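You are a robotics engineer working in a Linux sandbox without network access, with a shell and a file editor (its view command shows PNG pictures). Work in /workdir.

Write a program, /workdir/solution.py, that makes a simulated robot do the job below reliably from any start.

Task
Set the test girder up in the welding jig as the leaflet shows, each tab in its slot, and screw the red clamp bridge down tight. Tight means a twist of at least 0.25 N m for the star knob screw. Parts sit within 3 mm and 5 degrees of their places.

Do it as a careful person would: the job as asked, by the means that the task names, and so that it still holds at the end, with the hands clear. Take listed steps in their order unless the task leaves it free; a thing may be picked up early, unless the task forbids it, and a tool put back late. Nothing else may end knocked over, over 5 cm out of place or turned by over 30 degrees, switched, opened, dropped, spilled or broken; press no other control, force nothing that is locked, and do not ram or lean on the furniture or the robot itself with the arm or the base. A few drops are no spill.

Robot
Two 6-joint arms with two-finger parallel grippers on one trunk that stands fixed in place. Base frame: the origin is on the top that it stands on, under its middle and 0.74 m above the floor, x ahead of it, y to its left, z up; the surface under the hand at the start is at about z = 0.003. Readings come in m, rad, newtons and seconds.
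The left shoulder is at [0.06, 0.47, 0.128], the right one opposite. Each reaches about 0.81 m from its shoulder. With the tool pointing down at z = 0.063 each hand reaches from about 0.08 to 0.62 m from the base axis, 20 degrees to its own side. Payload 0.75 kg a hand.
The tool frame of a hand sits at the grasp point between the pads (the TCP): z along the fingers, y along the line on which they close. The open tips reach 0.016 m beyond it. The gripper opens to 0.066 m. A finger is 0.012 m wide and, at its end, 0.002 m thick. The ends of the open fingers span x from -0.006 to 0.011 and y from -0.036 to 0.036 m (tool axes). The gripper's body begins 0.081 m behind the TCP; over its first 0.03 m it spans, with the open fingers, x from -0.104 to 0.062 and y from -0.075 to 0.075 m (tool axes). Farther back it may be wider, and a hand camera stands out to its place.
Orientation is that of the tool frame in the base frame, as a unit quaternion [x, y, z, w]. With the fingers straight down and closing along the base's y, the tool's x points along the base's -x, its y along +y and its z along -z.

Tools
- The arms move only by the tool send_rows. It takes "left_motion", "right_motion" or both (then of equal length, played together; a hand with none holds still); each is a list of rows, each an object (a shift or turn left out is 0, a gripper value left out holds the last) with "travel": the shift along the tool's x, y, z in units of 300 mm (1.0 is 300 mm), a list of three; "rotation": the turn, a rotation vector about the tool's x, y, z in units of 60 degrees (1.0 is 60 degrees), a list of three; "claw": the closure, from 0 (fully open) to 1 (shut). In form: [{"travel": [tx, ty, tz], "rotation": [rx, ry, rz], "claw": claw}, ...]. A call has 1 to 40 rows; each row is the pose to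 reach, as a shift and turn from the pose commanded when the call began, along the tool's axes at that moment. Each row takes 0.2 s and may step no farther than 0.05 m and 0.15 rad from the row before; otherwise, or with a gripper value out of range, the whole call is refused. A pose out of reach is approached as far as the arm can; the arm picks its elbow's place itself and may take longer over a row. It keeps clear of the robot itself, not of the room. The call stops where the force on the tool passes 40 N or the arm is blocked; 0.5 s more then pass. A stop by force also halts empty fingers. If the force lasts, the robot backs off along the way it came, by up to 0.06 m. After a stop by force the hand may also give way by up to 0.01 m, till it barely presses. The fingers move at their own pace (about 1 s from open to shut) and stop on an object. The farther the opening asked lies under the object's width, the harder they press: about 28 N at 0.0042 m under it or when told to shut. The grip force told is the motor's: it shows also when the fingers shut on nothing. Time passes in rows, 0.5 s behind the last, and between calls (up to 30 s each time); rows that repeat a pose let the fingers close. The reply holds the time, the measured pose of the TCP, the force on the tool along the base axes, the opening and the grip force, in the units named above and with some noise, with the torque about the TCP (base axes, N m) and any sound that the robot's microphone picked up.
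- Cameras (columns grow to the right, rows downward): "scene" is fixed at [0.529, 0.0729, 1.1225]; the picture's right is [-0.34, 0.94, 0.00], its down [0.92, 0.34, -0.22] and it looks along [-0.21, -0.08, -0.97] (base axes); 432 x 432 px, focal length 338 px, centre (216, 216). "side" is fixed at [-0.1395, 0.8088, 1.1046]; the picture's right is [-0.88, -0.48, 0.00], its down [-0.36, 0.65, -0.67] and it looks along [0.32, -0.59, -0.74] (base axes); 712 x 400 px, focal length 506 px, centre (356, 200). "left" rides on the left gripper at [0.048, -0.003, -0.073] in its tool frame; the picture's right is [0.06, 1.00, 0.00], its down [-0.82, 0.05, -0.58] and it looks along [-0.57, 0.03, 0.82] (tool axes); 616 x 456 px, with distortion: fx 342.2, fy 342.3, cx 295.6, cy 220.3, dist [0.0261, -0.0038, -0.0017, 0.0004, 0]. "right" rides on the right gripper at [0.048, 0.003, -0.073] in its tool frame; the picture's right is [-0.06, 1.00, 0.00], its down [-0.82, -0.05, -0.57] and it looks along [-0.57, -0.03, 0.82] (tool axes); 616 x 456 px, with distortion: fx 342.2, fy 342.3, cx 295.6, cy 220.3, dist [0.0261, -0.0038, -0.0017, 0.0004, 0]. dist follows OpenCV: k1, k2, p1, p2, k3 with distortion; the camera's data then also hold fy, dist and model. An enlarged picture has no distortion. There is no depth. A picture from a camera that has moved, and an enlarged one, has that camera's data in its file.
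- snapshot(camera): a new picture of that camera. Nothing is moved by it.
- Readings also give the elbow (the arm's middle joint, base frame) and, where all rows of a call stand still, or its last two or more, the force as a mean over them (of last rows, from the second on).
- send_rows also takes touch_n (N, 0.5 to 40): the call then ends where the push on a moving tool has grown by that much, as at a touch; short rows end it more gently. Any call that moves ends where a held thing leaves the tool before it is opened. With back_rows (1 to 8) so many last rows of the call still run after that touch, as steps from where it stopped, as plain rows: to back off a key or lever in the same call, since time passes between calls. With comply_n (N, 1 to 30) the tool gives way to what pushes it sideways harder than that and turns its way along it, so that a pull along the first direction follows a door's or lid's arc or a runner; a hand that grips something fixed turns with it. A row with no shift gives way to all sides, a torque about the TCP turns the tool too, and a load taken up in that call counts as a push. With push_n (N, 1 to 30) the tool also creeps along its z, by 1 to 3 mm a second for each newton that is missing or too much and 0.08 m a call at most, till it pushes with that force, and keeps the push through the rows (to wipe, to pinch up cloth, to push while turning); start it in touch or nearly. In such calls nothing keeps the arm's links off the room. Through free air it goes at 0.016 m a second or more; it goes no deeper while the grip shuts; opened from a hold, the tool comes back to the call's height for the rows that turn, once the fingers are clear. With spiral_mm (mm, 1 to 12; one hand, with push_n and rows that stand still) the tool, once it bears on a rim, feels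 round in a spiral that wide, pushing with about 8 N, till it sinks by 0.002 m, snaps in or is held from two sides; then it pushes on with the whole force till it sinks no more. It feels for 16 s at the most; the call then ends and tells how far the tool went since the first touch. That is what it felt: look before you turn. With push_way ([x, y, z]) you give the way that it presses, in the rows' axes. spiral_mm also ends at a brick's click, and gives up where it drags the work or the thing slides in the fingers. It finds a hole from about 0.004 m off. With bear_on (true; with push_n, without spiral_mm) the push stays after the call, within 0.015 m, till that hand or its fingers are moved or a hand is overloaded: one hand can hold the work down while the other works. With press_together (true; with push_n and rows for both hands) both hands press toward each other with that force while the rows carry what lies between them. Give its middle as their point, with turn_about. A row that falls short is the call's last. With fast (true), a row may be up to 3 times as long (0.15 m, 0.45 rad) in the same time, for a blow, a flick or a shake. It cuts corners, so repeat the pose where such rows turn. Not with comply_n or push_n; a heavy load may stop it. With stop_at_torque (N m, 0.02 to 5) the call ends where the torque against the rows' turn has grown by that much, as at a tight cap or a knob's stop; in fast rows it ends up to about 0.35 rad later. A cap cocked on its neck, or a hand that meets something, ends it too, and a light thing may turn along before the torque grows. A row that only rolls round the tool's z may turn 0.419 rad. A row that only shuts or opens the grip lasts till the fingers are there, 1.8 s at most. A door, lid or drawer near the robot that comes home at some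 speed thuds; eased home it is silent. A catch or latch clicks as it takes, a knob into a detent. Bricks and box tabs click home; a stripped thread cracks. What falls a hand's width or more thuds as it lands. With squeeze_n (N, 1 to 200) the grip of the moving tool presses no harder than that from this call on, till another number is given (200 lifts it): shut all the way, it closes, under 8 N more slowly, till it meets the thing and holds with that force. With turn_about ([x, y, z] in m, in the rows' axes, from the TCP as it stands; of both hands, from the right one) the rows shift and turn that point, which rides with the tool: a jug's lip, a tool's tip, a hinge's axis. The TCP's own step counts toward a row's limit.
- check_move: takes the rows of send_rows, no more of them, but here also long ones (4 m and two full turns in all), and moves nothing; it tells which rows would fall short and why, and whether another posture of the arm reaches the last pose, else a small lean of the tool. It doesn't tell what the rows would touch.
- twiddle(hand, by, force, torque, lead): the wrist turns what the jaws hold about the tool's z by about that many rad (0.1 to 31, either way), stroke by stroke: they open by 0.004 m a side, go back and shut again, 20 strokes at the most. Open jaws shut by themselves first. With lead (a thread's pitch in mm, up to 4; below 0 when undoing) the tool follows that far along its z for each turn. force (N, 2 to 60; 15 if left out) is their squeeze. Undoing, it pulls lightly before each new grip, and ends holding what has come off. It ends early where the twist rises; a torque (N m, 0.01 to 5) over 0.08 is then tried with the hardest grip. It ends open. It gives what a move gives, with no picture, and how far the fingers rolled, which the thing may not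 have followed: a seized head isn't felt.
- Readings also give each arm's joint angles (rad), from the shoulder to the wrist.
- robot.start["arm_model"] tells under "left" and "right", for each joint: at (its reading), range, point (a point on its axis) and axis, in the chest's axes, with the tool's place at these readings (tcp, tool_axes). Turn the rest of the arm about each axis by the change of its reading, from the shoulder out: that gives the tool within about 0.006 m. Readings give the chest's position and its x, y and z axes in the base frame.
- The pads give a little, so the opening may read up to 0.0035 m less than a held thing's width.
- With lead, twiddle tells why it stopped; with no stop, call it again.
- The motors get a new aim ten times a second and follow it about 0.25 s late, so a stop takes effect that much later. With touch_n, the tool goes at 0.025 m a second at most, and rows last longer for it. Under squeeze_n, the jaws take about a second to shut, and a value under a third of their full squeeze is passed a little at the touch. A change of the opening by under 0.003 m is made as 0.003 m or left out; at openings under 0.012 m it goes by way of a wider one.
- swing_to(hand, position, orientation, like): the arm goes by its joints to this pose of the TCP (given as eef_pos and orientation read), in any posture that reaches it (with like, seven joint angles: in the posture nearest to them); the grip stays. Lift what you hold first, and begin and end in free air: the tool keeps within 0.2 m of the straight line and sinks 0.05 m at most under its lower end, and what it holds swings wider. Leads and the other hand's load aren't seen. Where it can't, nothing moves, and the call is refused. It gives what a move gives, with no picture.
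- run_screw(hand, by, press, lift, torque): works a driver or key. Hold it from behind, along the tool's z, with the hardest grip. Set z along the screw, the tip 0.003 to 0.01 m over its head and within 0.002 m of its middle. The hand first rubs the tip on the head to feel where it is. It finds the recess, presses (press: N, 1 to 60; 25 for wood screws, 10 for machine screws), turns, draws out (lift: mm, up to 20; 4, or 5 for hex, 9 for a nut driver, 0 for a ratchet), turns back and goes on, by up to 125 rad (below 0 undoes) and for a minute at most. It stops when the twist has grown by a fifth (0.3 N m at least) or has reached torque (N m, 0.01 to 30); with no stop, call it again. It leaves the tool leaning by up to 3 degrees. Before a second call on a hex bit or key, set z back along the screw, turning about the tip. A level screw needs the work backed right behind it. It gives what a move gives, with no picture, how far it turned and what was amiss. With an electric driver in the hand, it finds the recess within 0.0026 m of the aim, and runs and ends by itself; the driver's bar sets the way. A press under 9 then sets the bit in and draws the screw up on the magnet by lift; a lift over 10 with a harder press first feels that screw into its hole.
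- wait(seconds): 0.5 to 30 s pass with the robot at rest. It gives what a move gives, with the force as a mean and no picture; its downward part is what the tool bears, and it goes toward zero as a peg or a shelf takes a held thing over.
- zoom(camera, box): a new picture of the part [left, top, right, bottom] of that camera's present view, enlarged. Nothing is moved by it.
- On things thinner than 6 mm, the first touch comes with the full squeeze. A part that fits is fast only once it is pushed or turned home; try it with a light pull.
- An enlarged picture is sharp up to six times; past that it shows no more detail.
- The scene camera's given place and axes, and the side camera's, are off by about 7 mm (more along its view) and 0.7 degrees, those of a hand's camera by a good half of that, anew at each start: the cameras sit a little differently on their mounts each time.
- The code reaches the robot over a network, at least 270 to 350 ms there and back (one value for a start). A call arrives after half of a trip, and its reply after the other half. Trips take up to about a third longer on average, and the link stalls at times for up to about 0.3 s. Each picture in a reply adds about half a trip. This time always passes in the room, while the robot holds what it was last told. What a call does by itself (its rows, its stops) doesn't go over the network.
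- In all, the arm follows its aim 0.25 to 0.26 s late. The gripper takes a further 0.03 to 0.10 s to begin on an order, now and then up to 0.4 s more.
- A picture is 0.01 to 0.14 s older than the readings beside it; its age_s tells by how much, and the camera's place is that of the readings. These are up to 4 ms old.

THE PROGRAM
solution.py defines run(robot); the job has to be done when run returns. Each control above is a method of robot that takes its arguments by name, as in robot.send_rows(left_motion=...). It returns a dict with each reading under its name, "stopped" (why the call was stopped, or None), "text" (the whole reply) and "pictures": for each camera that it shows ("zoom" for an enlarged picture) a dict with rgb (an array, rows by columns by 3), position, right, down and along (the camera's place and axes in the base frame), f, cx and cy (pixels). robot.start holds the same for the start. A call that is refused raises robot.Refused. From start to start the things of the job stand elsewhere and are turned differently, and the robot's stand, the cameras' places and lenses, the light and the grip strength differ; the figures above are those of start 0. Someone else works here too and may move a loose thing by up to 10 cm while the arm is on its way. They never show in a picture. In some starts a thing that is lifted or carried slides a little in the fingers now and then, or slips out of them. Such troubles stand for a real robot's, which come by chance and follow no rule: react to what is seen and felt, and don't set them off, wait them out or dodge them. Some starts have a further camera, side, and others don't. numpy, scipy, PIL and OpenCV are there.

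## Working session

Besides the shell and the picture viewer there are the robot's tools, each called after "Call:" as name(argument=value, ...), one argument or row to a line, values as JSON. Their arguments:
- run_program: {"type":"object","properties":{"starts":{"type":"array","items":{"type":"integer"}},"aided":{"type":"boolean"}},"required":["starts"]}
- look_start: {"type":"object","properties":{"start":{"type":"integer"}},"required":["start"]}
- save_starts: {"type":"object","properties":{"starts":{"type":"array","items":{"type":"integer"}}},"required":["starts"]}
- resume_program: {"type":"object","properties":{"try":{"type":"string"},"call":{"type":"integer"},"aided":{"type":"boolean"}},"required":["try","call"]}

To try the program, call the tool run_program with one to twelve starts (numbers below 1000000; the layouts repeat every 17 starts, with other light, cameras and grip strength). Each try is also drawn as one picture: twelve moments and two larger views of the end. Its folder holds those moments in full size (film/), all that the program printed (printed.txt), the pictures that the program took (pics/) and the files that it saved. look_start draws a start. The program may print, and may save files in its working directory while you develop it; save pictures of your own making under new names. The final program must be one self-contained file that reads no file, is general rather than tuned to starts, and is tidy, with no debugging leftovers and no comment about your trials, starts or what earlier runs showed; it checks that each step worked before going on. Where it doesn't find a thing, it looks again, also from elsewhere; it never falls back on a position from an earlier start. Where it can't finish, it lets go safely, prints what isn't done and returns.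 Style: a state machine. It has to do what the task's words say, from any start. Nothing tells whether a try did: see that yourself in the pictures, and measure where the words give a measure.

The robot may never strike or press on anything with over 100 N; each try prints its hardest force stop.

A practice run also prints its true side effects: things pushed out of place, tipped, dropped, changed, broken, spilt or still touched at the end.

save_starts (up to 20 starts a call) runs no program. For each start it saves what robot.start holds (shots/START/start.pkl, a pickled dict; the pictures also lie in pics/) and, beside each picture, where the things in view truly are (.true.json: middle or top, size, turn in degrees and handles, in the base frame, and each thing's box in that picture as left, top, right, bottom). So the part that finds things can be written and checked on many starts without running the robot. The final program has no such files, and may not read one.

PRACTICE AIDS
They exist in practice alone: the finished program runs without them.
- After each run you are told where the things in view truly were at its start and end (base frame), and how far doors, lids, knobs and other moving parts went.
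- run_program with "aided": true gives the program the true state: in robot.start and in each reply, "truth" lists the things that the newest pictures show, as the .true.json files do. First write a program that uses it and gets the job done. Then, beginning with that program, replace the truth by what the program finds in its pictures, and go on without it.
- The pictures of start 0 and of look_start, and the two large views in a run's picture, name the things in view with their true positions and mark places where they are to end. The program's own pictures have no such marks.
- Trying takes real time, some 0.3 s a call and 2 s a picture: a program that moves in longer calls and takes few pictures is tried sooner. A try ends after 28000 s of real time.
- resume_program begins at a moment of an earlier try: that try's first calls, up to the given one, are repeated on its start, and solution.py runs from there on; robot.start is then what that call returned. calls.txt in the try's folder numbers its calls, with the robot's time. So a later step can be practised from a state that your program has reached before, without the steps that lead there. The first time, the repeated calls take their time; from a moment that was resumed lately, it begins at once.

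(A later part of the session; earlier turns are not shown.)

```bash
cd /workdir; cat src/g_plan.py src/h_crew.py
```

```text
from f_world import *  # dev

# ---------------------------------------------------------------- ways through the air

LEVERS = np.array([0.7, 0.7, 0.5, 0.25, 0.3, 0.15])
CRUISE = 70 * MM


def clearance(arm, q, obstacles, most, width=None):
    """How far an arm with what it holds is from the obstacles and from itself, up to `most`."""
    *hand, forearm, upper = arm.bodies(q, width)
    hand += [Body(arm.load.shape, hand[-1].pose @ arm.hold)] if arm.load else []
    most = room([forearm, upper], [body for body in obstacles if body is not arm.foot], most)
    return room(hand, obstacles + [upper], most)


def route(arm, goal, obstacles, keep):
    """Joint waypoints to the goal that stay `keep` from the obstacles, less near both ends; None if none is found."""
    def height(q):
        tool = arm.tool(q)
        return min(tool[2, 3] - 16 * MM, Body(arm.load.shape, tool @ arm.hold).bottom if arm.load else 1)

    ends = np.array([(clearance(arm, q, obstacles, keep), height(q)) for q in (arm.q, goal)])
    if ends[1, 0] < 2 * MM:
        return None

    def spare(q):
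        away = np.linalg.norm((q - np.array([arm.q, goal])) * LEVERS, axis=1)
        needed, floor = np.minimum((ends - 3 * MM + 0.15 * away[:, None]).min(0), (keep, CRUISE))
        return min(clearance(arm, q, obstacles, needed + 50 * MM) - needed, height(q) - floor)

    def free(a, b):
        share, length = 0.0, np.abs(b - a) @ LEVERS + 1e-9
        while share < 1:
            left = spare(a + (b - a) * share)
            if left < 0:
                return False
            share += (left + 8 * MM) / length
        return True

    def raised(q, by):
        return q - np.array([0, by, 0, 0, -by * (q[4] < 1.5), 0])

    rng, known = np.random.default_rng(0), {}
    nodes = [arm.q, goal]
    fresh = [raised(q, by) for q in (arm.q, goal, (arm.q + goal) / 2) for by in (0.12, 0.3, 0.55)]
    fresh += [arm.solve(arm.tool(q) @ pose(-Z * back)) for q in (arm.q, goal) for back in (0.05, 0.12)]
    for _ in range(4):
        nodes += [q for q in fresh if q is not None and arm.margin(q) > 0.03 and spare(q) > 0]
        scaled = np.array(nodes) * LEVERS
        lengths = np.linalg.norm(scaled[:, None] - scaled, axis=2) + 0.04
        for _ in range(60):
            for (i, j), is_free in known.items():
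                lengths[i, j] = lengths[j, i] = lengths[i, j] * is_free
            before = dijkstra(lengths, indices=1, return_predecessors=True)[1]
            if before[0] < 0:
                break
            path = [0]
            while path[-1] != 1:
                path.append(before[path[-1]])
            for leg in zip(path, path[1:]):
                if leg not in known:
                    known[leg] = free(nodes[leg[0]], nodes[leg[1]])
                if not known[leg]:
                    break
            else:
                return [nodes[i] for i in path[1:]]
        fresh = [raised(arm.q + (goal - arm.q) * rng.random(), 0.6 * rng.random()) + rng.normal(size=6) * 0.3
                 for _ in range(20)]
    return None


# ---------------------------------------------------------------- places to look from

def outlooks(arm, target, distances, elevations, rolls=(0, 180)):
    """Joint readings at which the hand's camera has the target between and beyond the fingers."""
    out = []
    for distance, elevation, azimuth, roll in itertools.product(distances, elevations, range(0, 360, 20), rolls):
        turn = rot(Z * azimuth * DEG) @ rot(Y * (90 + elevation) * DEG)
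        eye = target - turn[:, 2] * distance
        turn = turn @ rot(Z * roll * DEG) @ rot(Y * 24 * DEG)
        q = arm.solve(pose(eye - turn @ arm.eye[:3, 3], turn), 0.12, False)
        if q is not None and abs(q[3]) < 2:
            out.append(q)
    return out


def vantage(arm, options, merit, subject, obstacles, keep, hiders=None):
    """Of the options with room for the arm, the best by its merit times the share of the subject in sight."""
    best, lens = (0, None), arm.lens
    for bound, q in sorted(((merit(q), q) for q in options), key=lambda entry: -entry[0]):
        if bound <= best[0]:
            break
        if clearance(arm, q, obstacles, keep, OPEN) >= keep:
            lens.pose = arm.camera(q)
            lens.blind = arm.fingers(lens.pose @ inv(arm.eye), OPEN)
            points = edge_rows(lens, [subject])[:, :3]
            points = points[::len(points) // 60 + 1]
            share = lens.sees(points, obstacles if hiders is None else hiders).mean()
            best = max(best, (bound * min(1.0, share / 0.75) ** 2, q), key=lambda entry: entry[0])
    return best[1]


# ---------------------------------------------------------------- picking and placing

# The bridge may be taken a little askew where there is no other way; it comes square as the fingers close.
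SKEWS = [nudged(np.eye(4), np.r_[0, 0, 0, X * skew * DEG], PINCH / 2) for skew in (0, -7, 7, -13, 13)]


class Stance:
    """One arm at a part with one grip: how wide it opens, how far it backs off and how far it lifts."""

    def __init__(self, arm, grip, local, at, q, cost):
        self.arm, self.grip, self.local, self.at, self.tool, self.q = arm, grip, local, at, at @ local, q
        stretch, upward_gaze = max(0.0, 1.25 - q[2]), max(0.0, self.tool[2, :3] @ arm.eye[:3, 2] + 0.55)
        self.cost = (cost + grip.cost / 2 + 0.05 / arm.margin(q) + 0.2 * q[3] ** 2 + 0.03 * q[5] ** 2
                     + 10 * stretch ** 2 + 3 * upward_gaze)
        self.opening = self.back = self.rise = None

    def vet(self, body, obstacles, slack):
        """Work out the ways in and out; returns what tight room adds to the cost, or None where there is none."""
        arm, tool, width = self.arm, self.tool, self.grip.width
        if room(arm.fingers(tool, width), obstacles, 0) < -slack or not self.arm_fits(tool, obstacles + [body]):
            return None
        for play in np.array([9, 6, 4, 2.5]) * MM:
            self.opening = min(OPEN, width + 2 * play)
            self.back = not arm.guarded(self.q, self.opening) and self.way_out(body, obstacles, slack, play / 3)
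            if self.back:
                break
        else:
            return None
        for self.rise in np.arange(20, 150, 10) * MM:
            lifted = shifted(tool, Z * self.rise)
            fingers = arm.fingers(lifted, width)
            if room(fingers, obstacles, 2 * MM) < 2 * MM - slack or not self.arm_fits(lifted, obstacles):
                return None
            if room(fingers + [Body(body.shape, shifted(body.pose, Z * self.rise))], obstacles, 13 * MM) > 12 * MM:
                return (9 * MM / play - 1) * 0.6
        return None

    def arm_fits(self, tool, obstacles):
        q = self.arm.solve(tool, min(0.04, self.arm.margin(self.q) / 2), False)
        if q is None or np.abs(q - self.q).max() > 1 or self.arm.guarded(q, self.grip.width):
            return False
        palm, *limbs = self.arm.links(q)[1]
        return (room([palm], obstacles + limbs[1:], 8 * MM) >= 8 * MM
                and room(limbs, [body for body in obstacles if body is not self.arm.foot], 12 * MM) >= 12 * MM)

    def way_out(self, body, obstacles, slack, needed):
        """How far the open hand backs off till it is well clear, or None."""
        for back in np.array([0, 8, 18, 30, 45, 60, 80, 100]) * MM:
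            tool = self.tool @ pose(-Z * back)
            free = room(self.arm.fingers(shifted(tool, Z * (3 * MM + slack)), self.opening), obstacles, 16 * MM)
            own = room(self.arm.fingers(tool, self.opening), [body], 16 * MM) if back else 0
            if free < needed or own < 0 or (back > 40 * MM and not self.arm_fits(tool, obstacles + [body])):
                return None
            if back > 40 * MM and min(free, own) > 15 * MM:
                return back
        return None


class Site:
    """A pose of a part, with the stances for it; they are vetted only when they are asked for.

    Stances are chosen with room to spare, which a `lenient` site does not ask for.
    """

    def __init__(self, kind, at, holds, obstacles, seat, lenient):
        self.body, self.obstacles, self.seat = Body(kind.shape, at), obstacles, seat
        self.slack, margin = (4 * MM, 0.025) if lenient else (0.3 * MM, 0.06)
        self.options, self.vetted = {}, {}
        skews = SKEWS if kind is BRIDGE and not seat else SKEWS[:1]
        for arm, grip in holds:
            stances = []
            for twin, skew in itertools.product(kind.twins, skews):
                local = twin @ grip.tool @ skew
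                tool = at @ local
                q = arm.solve(tool, margin, False) if tool[2, 2] < 0.1 + 0.1 * lenient else None
                if q is not None:
                    stances.append(Stance(arm, grip, local, at, q, 14 * abs(skew[1, 2])))
            if stances:
                self.options[arm, grip] = sorted(stances, key=lambda stance: stance.cost)

    def stance(self, hold):
        if hold not in self.vetted:
            best = None
            for stance in self.options.get(hold, ()):
                if best and stance.cost >= best.cost:
                    break
                extra = stance.vet(self.body, self.obstacles, self.slack)
                if extra is not None:
                    stance.cost += extra
                    best = stance if not best or stance.cost < best.cost else best
            self.vetted[hold] = best
        return self.vetted[hold]

    def shortlist(self, arm):
        """A few of an arm's best stances, with grips that differ in their width or their lean."""
        best = {}
        for hold in sorted(self.options, key=lambda hold: self.options[hold][0].cost):
            sort = hold[1].width, round(hold[1].tool[2, 2], 2)
            if hold[0] is arm and len(best) < 9 and sort not in best and self.stance(hold):
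                best[sort] = self.stance(hold)
        return list(best.values())


class Move:
    """One carrying of a part to a seat; `cost` includes the moves that have to follow.

    It has no stance to `place` the part as long as that has yet to be handed over.
    """

    def __init__(self, part, pick, place, seat, cost):
        self.part, self.pick, self.place, self.seat, self.cost = part, pick, place, seat, cost


def cheapest_move(part, start, end, limit=math.inf):
    """The cheapest move between two sites, or None where there is none under the limit."""
    best = None
    bounds = {hold: start.options[hold][0].cost + end.options[hold][0].cost + part.failures.count(hold)
              for hold in start.options if hold in end.options}
    for hold in sorted(bounds, key=bounds.get):
        if bounds[hold] >= limit:
            break
        if end.stance(hold) and start.stance(hold):
            cost = start.stance(hold).cost + end.stance(hold).cost + part.failures.count(hold)
            if cost < limit:
                best, limit = Move(part, start.stance(hold), end.stance(hold), end.seat, cost), cost
    return best


# ---------------------------------------------------------------- from hand to hand

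HANDOVER, HANDOVER_BACK = 6, 70 * MM


def handover_opening(grip):
    return min(OPEN, grip.width + 13 * MM)


def finger_gap(*grips):
    """How near the fingers of two hands at one part come while either opens and backs off; 0 if a palm is in the way."""
    least = 9 * MM
    for back, (still, moving) in itertools.product(np.array([0, 0.2, 0.4, 0.7, 1]) * HANDOVER_BACK, (grips, grips[::-1])):
        tools = shifted(still.tool, Z), shifted(moving.tool, Z) @ pose(-Z * back)
        fingers = Arm.fingers(tools[0], still.width), Arm.fingers(tools[1], handover_opening(moving))
        least = room(*fingers, least)
        palms = [Body(PALM, tool) for tool in tools]
        if least < 3 * MM or room(palms[:1], palms[1:] + fingers[1], 12 * MM) < 12 * MM:
            return 0.0
    return least


@functools.cache
def beside(kind, giver, taker):
    """The cost and the tool's pose on the part with which a second grip best joins the first one, or None."""
    best = (math.inf, None)
    tools = [twin @ taker.tool for twin in kind.twins]
    spreads = np.array([angle(giver.tool[:3, 2], tool[:3, 2]) for tool in tools]) / DEG
    costs = ((spreads - 115) / 60) ** 2
    for i in np.argsort(costs):
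        least = spreads[i] > 60 and costs[i] < best[0] - 0.2 and finger_gap(giver, Grip(tools[i], taker.width, 0))
        if least:
            best = min(best, (costs[i] + (9 * MM / least - 1), tools[i]), key=lambda entry: entry[0])
    return None if best[1] is None else best


class Handover:
    """The grip with which the other hand takes a part, and its stance at the seat unless it hands the part back."""

    def __init__(self, cost, grip, local, place):
        self.cost, self.grip, self.local, self.place = cost, grip, local, place


def cheapest_handover(part, arm, grip, places, limit=math.inf):
    """The first of one or two hand-overs that lead from an arm's grip to one of some stances, or None."""
    best = None
    square = [middle for middle in part.kind.grips if np.abs(middle.tool[:3, 2]).max() > 0.999]
    for place in sorted(places, key=lambda place: place.cost + HANDOVER * (place.arm is arm)):
        for grips in [[middle, place.grip] for middle in square] if place.arm is arm else [[place.grip]]:
            cost = place.cost + sum(HANDOVER + each.cost / 2 for each in grips)
            cost += sum(failed is grips[0] for _, failed in part.failures)
            for giver, taker in zip([grip] + grips, grips):
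                cost += (cost < limit and beside(part.kind, giver, taker) or [math.inf])[0]
            if cost < limit:
                local = beside(part.kind, grip, grips[0])[1]
                best, limit = Handover(cost, grips[0], local, None if place.arm is arm else place), cost
    return best


# ---------------------------------------------------------------- the next move

class Planner:
    """Chooses the next move: straight to a seat, by way of a berth or the other hand, or to get a thing out of the way."""

    RELAY = 4

    def __init__(self, world, arms):
        self.world, self.arms = world, arms

    def site(self, part, seat=None, without=(), holds=None, lenient=False):
        """Where a part lies, or a seat for it; it has no stances while a loose thing is in the part's own way."""
        at, obstacles = seat.pose if seat else part.pose, self.world.bodies(part, *without)
        loose = [other for other in self.world.parts if not other.seat and other in obstacles]
        passage = [Body(part.shape, shifted(at, Z * height * MM)) for height in (0 if seat else 8, 16, 30)]
        if any(body.distance(other, 0) < (0 if seat else -2.5 * MM) for body in passage for other in loose):
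            holds = []
        elif holds is None:
            arms = [arm for arm in self.arms if norm(at[:3, 3] - arm.chain.shoulder) < 0.85]
            holds = list(itertools.product(arms, part.kind.grips))
        return Site(part.kind, at, holds, obstacles, seat, lenient)
< truncated lines 312-382 >
...eturn best

    def held(self, arm, grip, seats):
        """The cheapest move of what an arm holds, as it now lies in the fingers, to one of the seats."""
        hold, best = (arm, Grip(inv(arm.hold), grip.width, 0)), None
        for seat in seats:
            if not best or seat.cost < best[0]:
                place = self.site(arm.load, seat, holds=[hold], lenient=True).stance(hold)
                if place and (not best or seat.cost + place.cost < best[0]):
                    best = (seat.cost + place.cost, place, seat)
        return best and best[1:]

    def meeting(self, giver, taker, grip, handover):
        """The stances of the giver and the taker for a hand-over in free air, or None."""
        part, jig, obstacles = giver.load, self.world.jig, self.world.bodies(giver.load)
        hands = {giver: (grip, inv(giver.hold)), taker: (handover.grip, handover.local)}
        left, right = (hands[arm][1][:3, 2] for arm in self.arms)
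        frame = axes_from(right - left, left + right + 1e-3 * handover.local[:3, 0])
        places = []
        for tilt, pitch, *place in itertools.product((0, -20, 20), (180, 150, 120), (0.16, 0.24, 0.32, 0.4),
                                                     (-0.2, -0.1, 0, 0.1, 0.2), (0.15, 0.21, 0.28)):
            turn = tipped(X, tilt) @ tipped(Y, pitch) @ frame.T
            beyond = jig.shape.distance(apply(inv(jig.pose), [(*place[:2], 0.015)]), 0.1)
            places.append((pose(place - turn @ part.kind.spot, turn), 5 * place[2] - 15 * beyond))
        options = []
        for at, cost in places:
            joints = [arm.solve(at @ local, 0.1) for arm, (_, local) in hands.items()]
            if all(q is not None for q in joints):
                pair = [Stance(arm, *hands[arm], at, q, cost) for arm, q in zip(hands, joints)]
                options.append((pair[0].cost + pair[1].cost - cost, pair))

        def fits(stance, other):
            arm, there = stance.arm, other.arm.bodies(other.q)
            stance.opening, stance.back = handover_opening(stance.grip), HANDOVER_BACK
            backed = arm.solve(stance.tool @ pose(-Z * stance.back))
            return backed is not None and np.abs(backed - stance.q).max() < 0.8 and all(
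                min(clearance(arm, q, obstacles, 30 * MM), room(arm.bodies(q)[3:], there, 30 * MM)) == 30 * MM
                for q in (stance.q, backed))

        options.sort(key=lambda option: option[0])
        return next((pair for _, pair in options if fits(*pair) and fits(*pair[::-1])), None)

    def next_move(self, seats):
        loose = [part for part in self.world.parts if not part.seat]
        parts = [part for part in loose if part.kind is seats[0].kind]
        alike = [part for part in self.world.parts if part.seat and part.kind is seats[0].kind]
        move = self.toward(parts, seats)
        if move:
            return move
        wanted = parts + [Body(seat.kind.shape, shifted(seat.pose, Z * 30 * MM)) for seat in seats]
        gaps = {other: min(other.distance(body, 0.1) for body in wanted + [self.world.jig] if body is not other)
                for other in loose}
        for other in sorted(gaps, key=gaps.get)[:4]:
            if gaps[other] < 0.1 and self.toward([part for part in parts if part is not other], seats, [other]):
                move = self.aside(other)
                if move:
                    return move
        return self.direct([part for part in alike if self.toward(parts, [part.seat], [part])], seats)
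from g_plan import *  # dev

# ---------------------------------------------------------------- both arms in the room

CEILING = Body(boxes(((-300, 900), (-900, 900), (0, 130)), grain=400), np.eye(4))
PATCH = Shape(PLAIN, 10)
PATCH.box((-55, 55), (-55, 55), (20, 40))
PATCH.done(60)


class Crew:
    """Gets the arms about and looks at things."""

    def __init__(self, robot):
        self.robot = robot
        self.arms = [Arm(robot, hand) for hand in HANDS]
        self.world = World([arm.foot for arm in self.arms])
        self.scene = None

    def other(self, arm):
        return self.arms[arm is self.arms[0]]

    def obstacles(self, arm):
        return self.world.bodies(arm.load) + self.other(arm).bodies()

    def travel(self, arm, q):
        """Bring an arm to joint readings; the other one goes to rest if it is in the way."""
        if np.abs(arm.q - q).max() < 0.02:
            return
        other = self.other(arm)
        keep = (25 if min(len(a.sightings) for a in self.arms) > 3 else 55) * MM
        path = route(arm, q, self.obstacles(arm), keep)
        if not path and not other.load and q is not arm.rest:
            self.travel(other, other.rest)
        path = path or route(arm, q, self.obstacles(arm), keep) or route(arm, q, self.obstacles(arm), keep / 2)
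        if not path:
            raise Trouble(f"there is no free way for the {arm.hand} arm")
        arm.untrim()
        arm.follow(path, 0.03 if arm.load else 0.04)

    def make_way(self, arm, joints):
        """Send the other arm to rest if it is empty and near any of these postures."""
        other = self.other(arm)
        there = [body for q in joints for body in arm.bodies(q)]
        if not other.load and clearance(other, other.q, there, 45 * MM) < 45 * MM:
            self.travel(other, other.rest)

    def scene_view(self):
        """A sharp view of the whole table from the fixed camera, with the arms out of the way."""
        for arm in self.arms:
            self.travel(arm, arm.rest)
        whole = self.robot.snapshot(camera="scene")["pictures"]["scene"]
        view, tiles = View(whole), []
        half = min(view.width, view.height) // 6
        for x, y in itertools.product((0.1, 0.45), (-0.55, -0.2, 0.15, 0.5)):
            centre = np.clip(view.project(np.array([x, y, 0.0])), half, (view.width - half, view.height - half))
            box = [int(v) for v in np.r_[centre - half, centre + half]]
            tiles.append(self.robot.zoom(camera="scene", box=box)["pictures"]["zoom"])
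        self.scene = self.from_afar(mosaic(whole, tiles, 3))
        return self.scene

    def from_afar(self, view):
        view.cov = spread((7, 7, 12), 0.7, view.pose[:3, :3])
        view.blind = [body for arm in self.arms for body in arm.bodies()]
        return view

    def overviews(self):
        """Views of the whole table, from one camera after another."""
        yield self.scene_view()
        yield self.scene_view()
        if "side" in self.robot.start["pictures"]:
            yield self.from_afar(View(self.robot.snapshot(camera="side")["pictures"]["side"]))
        for arm in self.arms:
            q = arm.solve(pose((0.3, arm.side * 0.2, 0.38), rot(Y * 150 * DEG)))
            if q is not None:
                self.travel(arm, q)
                yield arm.look()

    def sight(self, arm, target, size=None):
        """A hand's view, with its pose and the arm's model corrected by the fixture nearest to the target.

        An empty hand that has not moved since it took its bearings from the jig keeps them.
        """
        view = arm.look(target if size else None, size)
        view.blind += self.other(arm).bodies()
        if arm.bearings and np.abs(arm.bearings[0] - view.q).max() < 4e-4:
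            view.cov = arm.bearings[1]
            return view
        world, below = self.world, [np.r_[target[:2], 5 * MM]]
        fixtures = sorted(world.fixtures, key=lambda body: body.shape.distance(apply(inv(body.pose), below), 1))
        if np.trace(view.cov[:3, :3]) > (8 * MM) ** 2:
            fixtures = fixtures[:1]
            self.place_by_rings(view)
        for fixture in fixtures:
            if world.anchor(view, fixture):
                if not arm.load:
                    arm.learn(view, view.cov + spread(0.8, 0.2) * (fixture is not world.jig))
                if not arm.load and fixture is world.jig:
                    arm.bearings = view.q, view.cov
                break
        arm.trim(view)
        return view

    def place_by_rings(self, view):
        jig = self.world.jig
        pairs = ring_pairs(view, jig.pose)
        if pairs:
            fit = fit_points(view, apply(jig.pose, pairs[0]), pairs[1], view.eye, view.cov)
            view.pose, view.cov = fit.unmoved(view.pose), 4 * fit.cov + spread(1, 0.3)

    def look_at(self, arm, subject, merit, distances, elevations, obstacles=(), stay=True):
        """Bring a hand's camera to the best place from which it sees the subject; returns whether there is one."""
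        options = outlooks(arm, subject.middle, distances, elevations) + [arm.q] * stay
        q = vantage(arm, options, merit, subject, self.obstacles(arm) + list(obstacles), 35 * MM)
        if q is not None:
            self.travel(arm, q)
            if arm.width < OPEN - 4 * MM:
                arm.spread_fingers(OPEN)
        return q is not None

    def nearest_arms(self, point):
        return sorted(self.arms, key=lambda arm: norm(point - arm.chain.shoulder))

    def surround(self, point):
        """Views of a place from three sides."""
        place, views = Body(PATCH, pose(point * (1, 1, 0))), []

        def merit(q):
            way = arm.camera(q)[:3, 3] - place.middle
            apart = min([angle(way, view.eye - place.middle) for view in views] + [1.0])
            return (apart > 0.4) * apart ** 3 * math.exp(-0.4 * norm((q - arm.q) * LEVERS) - 0.3 * abs(q[3]))

        for arm in np.repeat(self.nearest_arms(point), 3):
            if len(views) < 3 and self.look_at(arm, place, merit, (0.27, 0.33), (40, 55), stay=False):
                views.append(self.sight(arm, place.middle, 0.25))
        return views

    def examine(self, part, pick=None):
        """Find a part again from near by, if possible near the stance that picks it; returns whether it is there."""
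        arms = [pick.arm, self.other(pick.arm)] if pick else self.nearest_arms(part.spot)
        faces, seen = unit(1 / part.shape.half), False

        def merit(q):
            broadside = min(1.0, np.abs(unit(arm.camera(q)[:3, 3] - part.spot) @ part.pose[:3, :3]) @ faces / 0.5)
            effort = 0.7 * norm((q - near) * LEVERS) + 0.3 * abs(q[5] - near[5]) + 0.5 * abs(q[3])
            return broadside ** 2 * math.exp(-effort)

        for arm in () if part.doubtful and part.shape.paint == PLAIN else arms:
            near = pick.q if pick and arm is pick.arm else arm.q
            if self.look_at(arm, part, merit, (0.24, 0.3), (40, 55, 70)):
                seen = self.world.review(self.sight(arm, part.spot), part)
                break
        part.doubtful = False
        if not seen and not self.world.refind(self.surround(part.spot), part, 0.13):
            self.world.parts.remove(part)
        return part in self.world.parts

    def settle_doubts(self):
        """Examine the doubtful parts; returns whether all of them were there."""
        return all([self.examine(part) for part in self.world.parts[:] if part.doubtful])

    def watch(self, arm, subject, postures):
        """Bring the other hand's camera to where it sees the subject from the side on which the fingers close."""
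        observer, closing = self.other(arm), arm.tool(postures[0])[:3, 1]
        own = unit(subject.middle - arm.camera(postures[0])[:3, 3])

        def merit(q):
            ray = subject.middle - observer.camera(q)[:3, 3]
            aspect = 0.3 * norm(np.cross(own, unit(ray))) ** 2 + (closing @ unit(ray)) ** 2
            effort = 0.25 * norm((q - observer.q) * LEVERS) + 0.1 * abs(q[3]) + 0.15 * (q is not observer.q)
            return aspect / max(norm(ray), 0.26) * math.exp(-effort)

        self.look_at(observer, subject, merit, (0.26, 0.33, 0.42), (25, 38, 52),
                     [body for q in postures for body in arm.bodies(q)])

    def sweep(self, kinds, hint):
        """Search the table with the hands' cameras until no part of these kinds is missing, the likely places first."""
        world = self.world
        across = world.jig.place[1] + np.arange(-0.55, 0.56, 0.05)
        cells = np.array(list(itertools.product(np.arange(0, 0.71, 0.05), across, [35 * MM])))
        weight = 1.0 + 4 * ~self.scene.sees(cells, world.bodies())
        for fixture in world.fixtures:
            weight += 3 * fixture.hides(self.scene.eye, cells * (1, 1, 0))
        for body in world.stand + [world.leaflet] * bool(world.leaflet):
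            weight *= ~body.hides(body.middle + Z, cells * (1, 1, 0.3))
        if world.block:
            weight *= 1 + 4 * (np.linalg.norm(cells - world.block.middle, axis=1) < 0.4)
        if hint is not None:
            weight *= 1 + 50 * np.exp(-np.linalg.norm((cells - hint)[:, :2], axis=1) / 0.08)
        apart = np.linalg.norm(cells[:, None] - cells, axis=2)
        while weight.any() and any(map(world.missing, kinds)):
            cell = (np.exp(-(apart / 0.09) ** 2) @ weight * (weight > 0)).argmax()
            for arm in self.nearest_arms(cells[cell]):
                if self.look_at(arm, Body(DISC.shape, pose(cells[cell])),
                                lambda q: math.exp(-0.5 * norm((q - arm.q) * LEVERS) - 0.5 * abs(q[3])),
                                (0.3, 0.36), (50, 70), stay=False):
                    view = self.sight(arm, cells[cell])
                    world.find_missing(view, cells[cell], 0.22)
                    weight[view.sees(cells, world.bodies()) & (apart[cell] < 0.17)] = 0
                    break
            weight[apart[cell] < 0.06] = 0

    def calibrate(self, arm):
        """Learn an arm's faults from views of the jig, each taken where its camera's pose is least known."""
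        for roll in (0, 1.2, -1.2):
            self.travel(arm, np.r_[arm.rest[:5], roll])
            if arm.learn_fingers():
                break
        else:
            raise Trouble(f"the {arm.hand} camera does not make out its fingers")
        jig, views = self.world.jig, []
        options = outlooks(arm, jig.place, (0.27, 0.36), (45, 65, 85), (0, 60, 120, 180, 240, 300))
        options = [q for q in options if room(arm.bodies(q)[:3], [CEILING], 30 * MM) >= 30 * MM]
        noise = np.linalg.inv(spread(1, 0.3))

        def merit(q):
            if not arm.sightings:
                return math.exp(-abs(q[3]) - 0.2 * abs(q[5])) * arm.camera(q)[2, 3]
            return np.linalg.slogdet(np.eye(6) + arm.doubt(q) @ noise)[1] * math.exp(-0.1 * norm((q - arm.q) * LEVERS))

        for _ in range(12):
            q = vantage(arm, options, merit, jig, self.obstacles(arm), 60 * MM)
            if q is None or len(arm.sightings) >= 6:
                break
            options = [option for option in options if np.abs(option - q).max() > 0.25]
            self.travel(arm, q)
            known = len(arm.sightings)
            view = self.sight(arm, jig.place)
            views += [view] * (len(arm.sightings) > known)
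        if len(views) < 4:
            raise Trouble(f"the {arm.hand} camera does not make out the jig")
        return views
```

```bash
cd /workdir; sed -n 308,384p src/g_plan.py; cat src/c_models.py
```

```text
        elif holds is None:
            arms = [arm for arm in self.arms if norm(at[:3, 3] - arm.chain.shoulder) < 0.85]
            holds = list(itertools.product(arms, part.kind.grips))
        return Site(part.kind, at, holds, obstacles, seat, lenient)

    def again(self, part, seat):
        start, end = self.site(part), self.site(part, seat)
        move = cheapest_move(part, start, end)
        return self.handed(part, start, end, move.cost if move else math.inf) or move

    def direct(self, parts, seats, without=()):
        best, ends = None, {}
        for part in parts:
            start = self.site(part, None, without)
            for seat in seats:
                near = norm(part.place - seat.pose[:3, 3]) < 0.15
                if near or seat not in ends:
                    end = self.site(part, seat, without)
                    ends.update({} if near else {seat: end})
                best = cheapest_move(part, start, end if near else ends[seat], best.cost if best else math.inf) or best
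        return best

    def handed(self, part, start, end, limit):
        """The cheapest move between two sites in which the part changes hands, or None."""
        best = None
        if limit > HANDOVER + 2:
            places = [place for arm in self.arms for place in end.shortlist(arm)]
            for pick in sorted((pick for arm in self.arms for pick in start.shortlist(arm)), key=lambda pick: pick.cost):
                cost = pick.cost + part.failures.count((pick.arm, pick.grip))
                onward = cheapest_handover(part, pick.arm, pick.grip, places, limit - cost)
                if onward:
                    limit = cost + onward.cost
                    best = Move(part, pick, None, end.seat, limit)
        return best

    def relayed(self, part, start, end, limit, without):
        """The first of two moves that bring a part from one site to another by way of a berth, or None."""
        best = None
        for berth in self.world.berths(part, end.body.place):
            if berth.cost + self.RELAY + 1 > limit:
                break
            site = self.site(part, berth, without)
            spare = limit - berth.cost - self.RELAY
            last = cheapest_move(part, site, end, spare)
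            first = last and cheapest_move(part, start, site, spare - last.cost)
            if first:
                first.cost += last.cost + berth.cost + self.RELAY
                best, limit = first, first.cost
        return best

    def toward(self, parts, seats, without=()):
        """The cheapest first move of one of the parts toward one of the seats."""
        best = self.direct(parts, seats, without)
        if best and best.cost < self.RELAY + 2:
            return best
        pairs = sorted(itertools.product(parts, seats), key=lambda pair: norm(pair[0].place - pair[1].pose[:3, 3]))
        for part, seat in pairs:
            start, end = self.site(part, None, without), self.site(part, seat, without)
            if any(map(start.stance, start.options)) and any(map(end.stance, end.options)):
                best = self.handed(part, start, end, best.cost if best else math.inf) or best
                best = self.relayed(part, start, end, best.cost if best else math.inf, without) or best
                if best:
                    break
        return best

    def aside(self, part, holds=None):
        """The cheapest move of a part to a berth off the jig."""
        start, best = self.site(part, holds=holds), None
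        for berth in self.world.berths(part, part.place):
            if berth.on is not self.world.jig and (not best or berth.cost < best.cost):
                move = cheapest_move(part, start, self.site(part, berth, holds=holds))
                if move:
                    move.cost += berth.cost
                    best = move if not best or move.cost < best.cost else best
        return best

    def held(self, arm, grip, seats):
from b_shape import *  # dev

# ---------------------------------------------------------------- the fixtures and the robot

JIG_TOP, BRIDGE_TOP = 30 * MM, 85 * MM
DISC_HOLES = [(0, 125), (50, 75), (-50, 75), (50, -75), (-50, -75), (0, -125)]
STUD_HOLE = (50, -125)
INSERTS = [(50, 0), (-50, 0)]
JIG_HOLES = [(x, y) for x in (-50, 0, 50) for y in range(-125, 126, 50)]
BLOCK_HOLES = [(x, y, 26) for x in (-152, -77) for y in (-0.5, -75.5, -150.5)] + [(0, 0, 46)]
SCREW_HOLES = [(0, -76, 46), (0, -151, 46)]
RACK_ROW = np.arange(-112.5, 113, 45)


def at(x=0, y=0, z=0, turn=None):
    """A pose from a place in millimetres."""
    return pose(np.array([x, y, z], float) * MM, turn)


def jig_shape():
    s = Shape()
    s.box((-85, 85), (-160, 160), (-30, 0), weight=0)
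    s.box((-30, 30), (-178, 178), (-30, -20), weight=0)
    s.slot(0, 0, 0, 170, 320)
    for hole in JIG_HOLES:
        paint = YELLOW if hole in DISC_HOLES else GREEN if hole == STUD_HOLE else PLAIN
        if paint:
            s.mark((*hole, 0.2), 13.05, paint)
            s.mark((*hole, 0.2), 8.1, paint, False)
        else:
            s.mark((*hole, 0), 7.85, weight=0.5)
    for hole in INSERTS:
        s.mark((*hole, 0.2), 9.05, YELLOW)
        s.mark((*hole, 0.2), 5, YELLOW, False)
    return s.done(8)


def rack_shape():
    s = Shape(PLAIN, 4)
    s.box((-36.1, 263.7), (-135.1, 135.1), (0, 10), WOOD, 1.5)
    for side in (-1, 1):
        s.box((-32, 121.5), sorted((side * 64.3, side * 75.9)), (10, 20))
        s.box(sorted((159 + side * 3.5, 159 + side * 10.8)), (-90, 90), (10, 22))
        for y in RACK_ROW:
            wider = 0.5 * (y < -50)
            s.box((212, 239.7), sorted((y + side * (3.25 + wider), y + side * (9 + wider))), (10, 22))
        for x in (-24.1, 133.6):
            s.mark((x, side * 123.15, 11), 6, WOOD, False, weight=2)
    return s.done(8)


def block_shape():
    s = Shape(WOOD, 4)
    s.box((-186, -38), (-187.2, 36.1), (0, 26))
    s.box((-38, 32), (-187.2, 36.1), (0, 46))
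    for hole in BLOCK_HOLES[:-1]:
        s.mark(hole, 8, weight=2)
    for hole in SCREW_HOLES:
        s.mark(hole, 4.8, weight=2)
    for y in (24.2, -174.8):
        s.mark((-114, y, 26.5), 6.5, WOOD, False)
    return s.done(8)


def leaflet_shape():
    """The tent card with its darkest pictures; the origin is the middle of its front foot."""
    s = Shape(PLAIN, 6)
    up = unit((150, 0, 261))
    face = np.cross(up, Y)
    s.solid([up * h + Y * y for h in (0, 301) for y in (-210, 210)] + [(205, y, 0) for y in (-210, 210)])
    for corners, paint, weight in ((((-210, 0), (-210, 301), (210, 301), (210, 0)), PLAIN, 0.7),
                                   (((-188, 12), (-188, 78), (-65, 78), (-65, 12)), BLACK, 3),
                                   (((124, 202), (108, 227), (176, 249), (196, 224)), BLACK, 2),
                                   (((-12, 12), (-32, 38), (62, 66), (85, 39)), BLACK, 1)):
        ring = [Y * y + up * h for y, h in corners]
        for a, b in zip(ring, ring[1:] + ring[:1]):
            s.edge(a, b, face, face, unit(np.cross(face, b - a)), paint, weight)
    return s.done(25)


def boxes(*spans, grain=15):
    s = Shape()
    for span in spans:
        s.box(*span, weight=0)
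    return s.done(grain)


def columns(*spans):
    """Round columns, each by its radius and the (x, z) of its two ends."""
    s = Shape()
    for radius, *ends in spans:
        s.solid([rot(Z * k * 30 * DEG) @ X * radius + (x, 0, z) for x, z in ends for k in range(12)])
    return s.done(20)


def finger_shape(side):
    """One finger, with the origin on its pad."""
    s = Shape(BLACK, 1.5)
    flip, face = np.array([1, side, 1]), unit((1, 0, -1))
    for a, b, inward in (((-0.96, -0.09, 15.82), (7, -0.05, 15.82), (0, 0, -1)),
                         ((-0.96, -0.09, 15.82), (-17.89, 4.68, -30), (1, 1, 0)),
                         ((8.92, 1.64, 15.82), (15.09, 15.04, -15), (-1, -1, 0))):
        s.edge(a * flip, b * flip, face, face, inward * flip)
    cuts = [((-1, 8.9), (0, 1.7), 15.8), ((-12.4, 15.1), (3.1, 15), -15), ((-24, 22), (5, 36), -81)]
    for pair in zip(cuts, cuts[1:]):
        s.solid([(x, side * y, z) for xs, ys, z in pair for x in xs for y in ys])
    return s.done(4)


JIG, RACK, BLOCK, LEAFLET = jig_shape(), rack_shape(), block_shape(), leaflet_shape()
HAND_CAMERA = np.array([48, 0, -73]) * MM
FINGERS = {side: finger_shape(side) for side in (-1, 1)}
PALM = boxes(((-30, 62), (-75, 75), (-111, -81)), ((-104, -30), (-35, 35), (-140, -81)),
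             ((34, 66), (-22, 22), (-100, -74)), ((-45, 45), (-42, 42), (-225, -111)), grain=12)
FOREARM = boxes(((-30, 30), (-35, 35), (100, 300)), ((-42, 42), (-52, 52), (-40, 100)))
UPPER_ARM = boxes(((-65, 35), (-55, 55), (0, 330)))
ARM_BASE = columns((108, (0, 0), (0, 22)), (85, (0, 22), (0, 75)), (72, (0, 75), (0, 150)))
POLE = columns((50, (0, 0), (0, 60)), (34, (0, 60), (0, 100)), (24, (0, 100), (-165, 530)), (50, (-165, 530), (-130, 750)))
# The robot lets no hand into this cylinder round an arm's foot.
GUARD_RADIUS, GUARD_HEIGHT = 118 * MM, 90 * MM


# ---------------------------------------------------------------- the parts

class Grip:
    """A way to hold a part: the tool's pose in the part's frame, the width between the pads and a cost."""

    def __init__(self, tool, width, cost):
        self.tool, self.width, self.cost = tool, width, cost


class Kind:
    """A sort of part.

    `twins` map it onto itself, `rests` are the ways it can lie on a level top (a tilt, and the turn after which
    it looks the same), `propped` are tilts at which it may lean on something, `lookalikes` map it nearly onto itself
    and `spot` is a point in its main colour. A round part with lobes is handled as if it had none, but it is looked
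    for at `spins` that lie `spin` apart.
    """

    def __init__(self, name, shape, spot, twins, rests, propped, lobes=0, lookalikes=()):
        self.name, self.shape, self.spot = name, shape, np.array(spot) * MM
        self.twins, self.lookalikes, self.round, self.grips = twins, lookalikes, len(twins) > 8, []
        self.spin = 2 * math.pi / lobes / 3 if lobes else 0
        self.spins = [yawed((0, 0, 0), spin) for spin in sorted({0, -self.spin, self.spin}, key=abs)]
        self.rests = [self.resting(tilt, period) for tilt, period in rests]
        self.propped = [self.resting(tilt, 360) for tilt in propped]

    def resting(self, tilt, period):
        place = -tilt @ self.spot
        place[2] = -(self.shape.hull @ tilt[2]).min()
        return pose(place, tilt), period * DEG

    def twin_near(self, own, other):
        """Of the poses in which the part is as it is in its own, the nearest to the other one."""
        if self.round:
            return pose(own[:3, 3], turn_between(other[:3, 2], own[:3, 2]) @ other[:3, :3])
        return max((own @ twin for twin in self.twins), key=lambda t: np.vdot(t[:3, :3], other[:3, :3]))

    def hold(self, tips, closing, reaching, width, leans=(0,), cost=0.0, sunk=0.0):
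        """Add grips with the fingertips down to the point `tips`, or `sunk` past it, leaning by so many degrees."""
        for sign in (1,) if self.round else (1, -1):
            for lean in sorted({side * lean for lean in leans for side in (1, -1)}):
                turn = axes_from(np.multiply(closing, sign), reaching) @ rot(Y * lean * DEG)
                place = np.array(tips, float) - turn @ (4, 0, 15.8 - sunk)
                if not sunk:
                    place -= unit(reaching) * 5 * abs(math.sin(lean * DEG))
                self.grips.append(Grip(at(*place, turn), width * MM, cost + min(4, (lean / 50) ** 2)))
        return self


ROUND = [yawed((0, 0, 0), k * 15 * DEG) for k in range(24)]
TWOFOLD = [np.eye(4), yawed((0, 0, 0), math.pi)]
UPRIGHT = np.eye(3)
LEANS = (0, 10, 20, 30, 40, 50, 60)


def reversible(height):
    """The twins of a plate that is the same upside down."""
    return TWOFOLD + [twin @ at(z=height, turn=rot(Y * math.pi)) for twin in TWOFOLD]


def tipped(axis, degrees):
    return rot(axis * degrees * DEG)


def leaning(*degrees, first=UPRIGHT):
    return [tipped(X, lean) @ first for lean in degrees]


def disc_kind():
    s = Shape(YELLOW, 2)
    s.lathe([(20.6, 0), (21.4, 0.8), (21.4, 10.7), (18.4, 14)])
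    s.lathe([(6, -20), (7.5, -18.5), (7.5, 0)], paint=PLAIN)
    s.mark((0, 0, 14), 5.85, YELLOW, False)
    rests = [(UPRIGHT, 0), (tipped(Y, 54), 360), (tipped(Y, 90), 360), (tipped(Y, 180), 0)]
    kind = Kind("stop disc", s.done(), (0, 0, 7), ROUND, rests, leaning(27, 135))
    kind.hold((0, 0, 2.2), Y, -Z, 42.8, LEANS)
    kind.hold((0, 0, -10), Y, -Z, 15, (125, 150, 180), 0, sunk=5)
    return kind.hold((0, 0, 6), Y, -Z, 42.8, (75, 90, 110, 130, 150, 180), 1, sunk=4)


def stud_kind():
    s = Shape(YELLOW, 2)
    s.lathe([(6, -20), (7.5, -18.5), (7.5, 0)])
    s.lathe([(13, 0), (13, 6)])
    s.lathe([(7.9, 6), (7.9, 26)])
    s.lathe([(11.9, 26), (11.9, 42), (9.9, 44)])
    s.mark((0, 0, 44), 7.85, GREEN)
    rests = [(UPRIGHT, 0), (tipped(Y, 92), 360), (tipped(Y, 180), 0)]
    kind = Kind("brass stud", s.done(), (0, 0, 34), ROUND, rests, leaning(30, 60, 125))
    kind.hold((0, 0, -10), Y, -Z, 15, (95, 125, 150, 180), 0, sunk=5)
    return kind.hold((0, 0, 34), Y, -Z, 23.8, LEANS + (75, 90, 110, 130, 150, 180), sunk=5)


def flange_kind(name, slots):
    s = Shape()
    s.box((-28, 28), (-103, 103), (0, 6))
    for x, y, width, length in slots:
        s.slot(x, y, 6, width, length)
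        s.slot(x, y, 0, width, length, -Z)
    kind = Kind(name, s.done(), (0, 0, 3), reversible(6), [(UPRIGHT, 180)],
                leaning(12) + leaning(22, 45, first=tipped(Z, 90)))
    for y in (0, 15, 30, 45):
        kind.hold((0, y, 0.7), X, -Z, 56, LEANS[:5], (y / 25) ** 2)
    return kind


def plate_shape(width, height, thick, tabs, tab, both_ends=False):
    """An upright plate across y, with the origin in the middle of the edge that it stands on."""
    s = Shape(PLAIN, 2)
    s.box((-width / 2, width / 2), (-thick / 2, thick / 2), (0, height))
    for x, (root, way) in itertools.product(tabs, [(0, -1)] + [(height, 1)] * both_ends):
        s.block([(x + i * (tab / 2 - chamfer), j * (thick / 2 - chamfer), root + way * out)
                 for out, chamfer in ((0, 0), (4.2, 0), (5.5, 1.3)) for i in (-1, 1) for j in (-1, 1)], weight=0.8)
    return s.fuse().done()


def web_kind():
    shape = plate_shape(185, 60, 5, (-45, 45), 20, True)
    kind = Kind("web", shape, (0, 0, 30), reversible(60), [(UPRIGHT, 180), (tipped(X, 90), 180)],
                leaning(25, 50, 72) + leaning(12, first=tipped(Y, 90) @ tipped(Z, 90)))
    for x in (0, 14, 22, 30):
        kind.hold((x, 0, 42), Y, -Z, 5, LEANS[:5], x / 8)
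    for x in (0, 10, 25):
        kind.hold((x, 2, 30), Z, Y, 60, (0, 20, 40), 2 + x / 2)
    return kind


def small_plate_kind(name, width, height, thick, tab):
    shape = plate_shape(width, height, thick, (0,), tab)
    kind = Kind(name, shape, (0, 0, height / 2), TWOFOLD, [(UPRIGHT, 180), (tipped(X, 90), 360)],
                leaning(25, 50, 72) + leaning(0, 25, 50, 72, first=tipped(Y, 90)),
                lookalikes=[at(z=height / 2, turn=tipped(Y, turn)) @ at(z=-height / 2) for turn in (90, 180, 270)])
    for x in (0, -4, 4) if width < 40 else (0,):
        kind.hold((x, 0, height - 16), Y, -Z, thick, LEANS[:5], 0.3 * (width > 40) + 0.1 * bool(x))
    kind.hold((0, 0, height - 16), X, -Z, width, LEANS[:6], 0.5 * (width < 40))
    kind.hold((0, 0, 14), Y, Z, thick, (0, 40), 2)
    kind.hold((14 - width / 2, 0, 18), Y, X, thick, (0, 40), 2)
    for z in (18, height - 22):
        kind.hold((0, thick / 2 - 0.5, z), X, Y, width, (0, 30, 45), 2)
    return kind


def bridge_kind():
    s = Shape(RED)
    s.box((-74, 74), (-12, 12), (72, 85))
    for side in (-1, 1):
        s.box(sorted((side * 64, side * 74)), (-12, 12), (0, 72))
        s.box(sorted((side * 28.7, side * 41)), (-12, 12), (67, 72), weight=0.5)
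        s.mark((side * 50, 0, 85), 5.5, RED, False)
        s.mark((side * 50, 0, 72), 5.5, RED, False, -Z)
    rests = [(UPRIGHT, 180), (tipped(X, 90), 360), (tipped(X, 180), 180)]
    kind = Kind("clamp bridge", s.fuse().done(), (0, 0, 78.5), TWOFOLD, rests,
                leaning(25, 65, 115) + leaning(20, first=tipped(Z, 90)))
    kind.hold((0, 0, 74.5), Y, -Z, 24, LEANS)
    for x in (0, 20):
        kind.hold((x, 0, 78.5), Y, -Z, 24, (75, 155, 180), 2 + x / 10, sunk=4)
        kind.hold((x, 0, 78.5), Z, Y, 13, (0, 20, 40), 2 + x / 10, sunk=8)
    kind.hold((20, 0, 74.5), Y, -Z, 24, LEANS, 2)
    return kind.hold((69, 0, 50), X, -Z, 10, (50, 60, 75, 90, 110, 135), 8, sunk=8)


def screw_kind():
    s = Shape(BLACK, 2)
    s.lathe([(3.95, -95.5), (4.85, -94.6), (4.85, 0)], paint=PLAIN, weight=0.8)
    s.lathe([(10, 0), (10, 11.3)])
    rim = ((17.2, -math.pi / 7), (19.6, -0.117), (20.05, 0), (19.6, 0.117), (17.2, math.pi / 7))
    levels = ((0.87, 11.3), (1, 13.3), (1, 24), (0.89, 26.7))
    for lobe in np.arange(7) * 2 * math.pi / 7:
        s.block([(0, 0, 11.3), (0, 0, 26.7)] + [rot(Z * (lobe + aside)) @ (-radius * scale, 0, z)
                                                for radius, aside in rim for scale, z in levels])
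    rests = [(tipped(Y, 82.8), 360), (tipped(Y, 180), 360 / 7)]
    kind = Kind("star knob screw", s.fuse().done(), (0, 0, 19), ROUND, rests, leaning(15, 45, 66, 105), 7)
    kind.hold((0, 0, 20), Y, -Z, 38, (0, 10, 20, 30, 40, 50, 60, 70, 82), sunk=7)
    for grip in kind.grips:
        tip_hidden = angle(apply(grip.tool, HAND_CAMERA) + Z * 95 * MM, Z) < 11 * DEG
        grip.cost += 3 * tip_hidden
    for z in (-45, -70):
        kind.hold((0, 0, z), Y, -Z, 9.5, (82, 90, 110), -z / 12, sunk=4)
    return kind.hold((0, 0, -20), Y, -Z, 9.5, (70, 82, 95, 110, 130), 2, sunk=4)


WEB_SLOTS = [(0, side * 45, 5.5, 20.7) for side in (-1, 1)]
END_SLOTS = [(0, side * 96, 30.8, 6.6) for side in (-1, 1)]
STIFFENER_SLOTS = [(x, y, 12.6, 5.5) for x in (15.5, -15.5) for y in (-28, 28)]

DISC, STUD, WEB, BRIDGE, SCREW = disc_kind(), stud_kind(), web_kind(), bridge_kind(), screw_kind()
BOTTOM_FLANGE = flange_kind("bottom flange", WEB_SLOTS + END_SLOTS + STIFFENER_SLOTS)
TOP_FLANGE = flange_kind("top flange", WEB_SLOTS)
STIFFENER = small_plate_kind("stiffener", 24, 59, 5, 12)
END_PLATE = small_plate_kind("end plate", 56, 60, 6, 30)

KNOB = Grip(at(z=28, turn=axes_from(Y, -Z)), 38 * MM, 0)
ALONG = tipped(Z, 90)
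RACK_PLACES = ([(BOTTOM_FLANGE, at(0, 0, 20)), (TOP_FLANGE, at(89.5, 0, 20)), (WEB, at(159, 0, 10, ALONG))]
               + [(END_PLATE if y < -50 else STIFFENER, at(226, y, 10)) for y in RACK_ROW])
```

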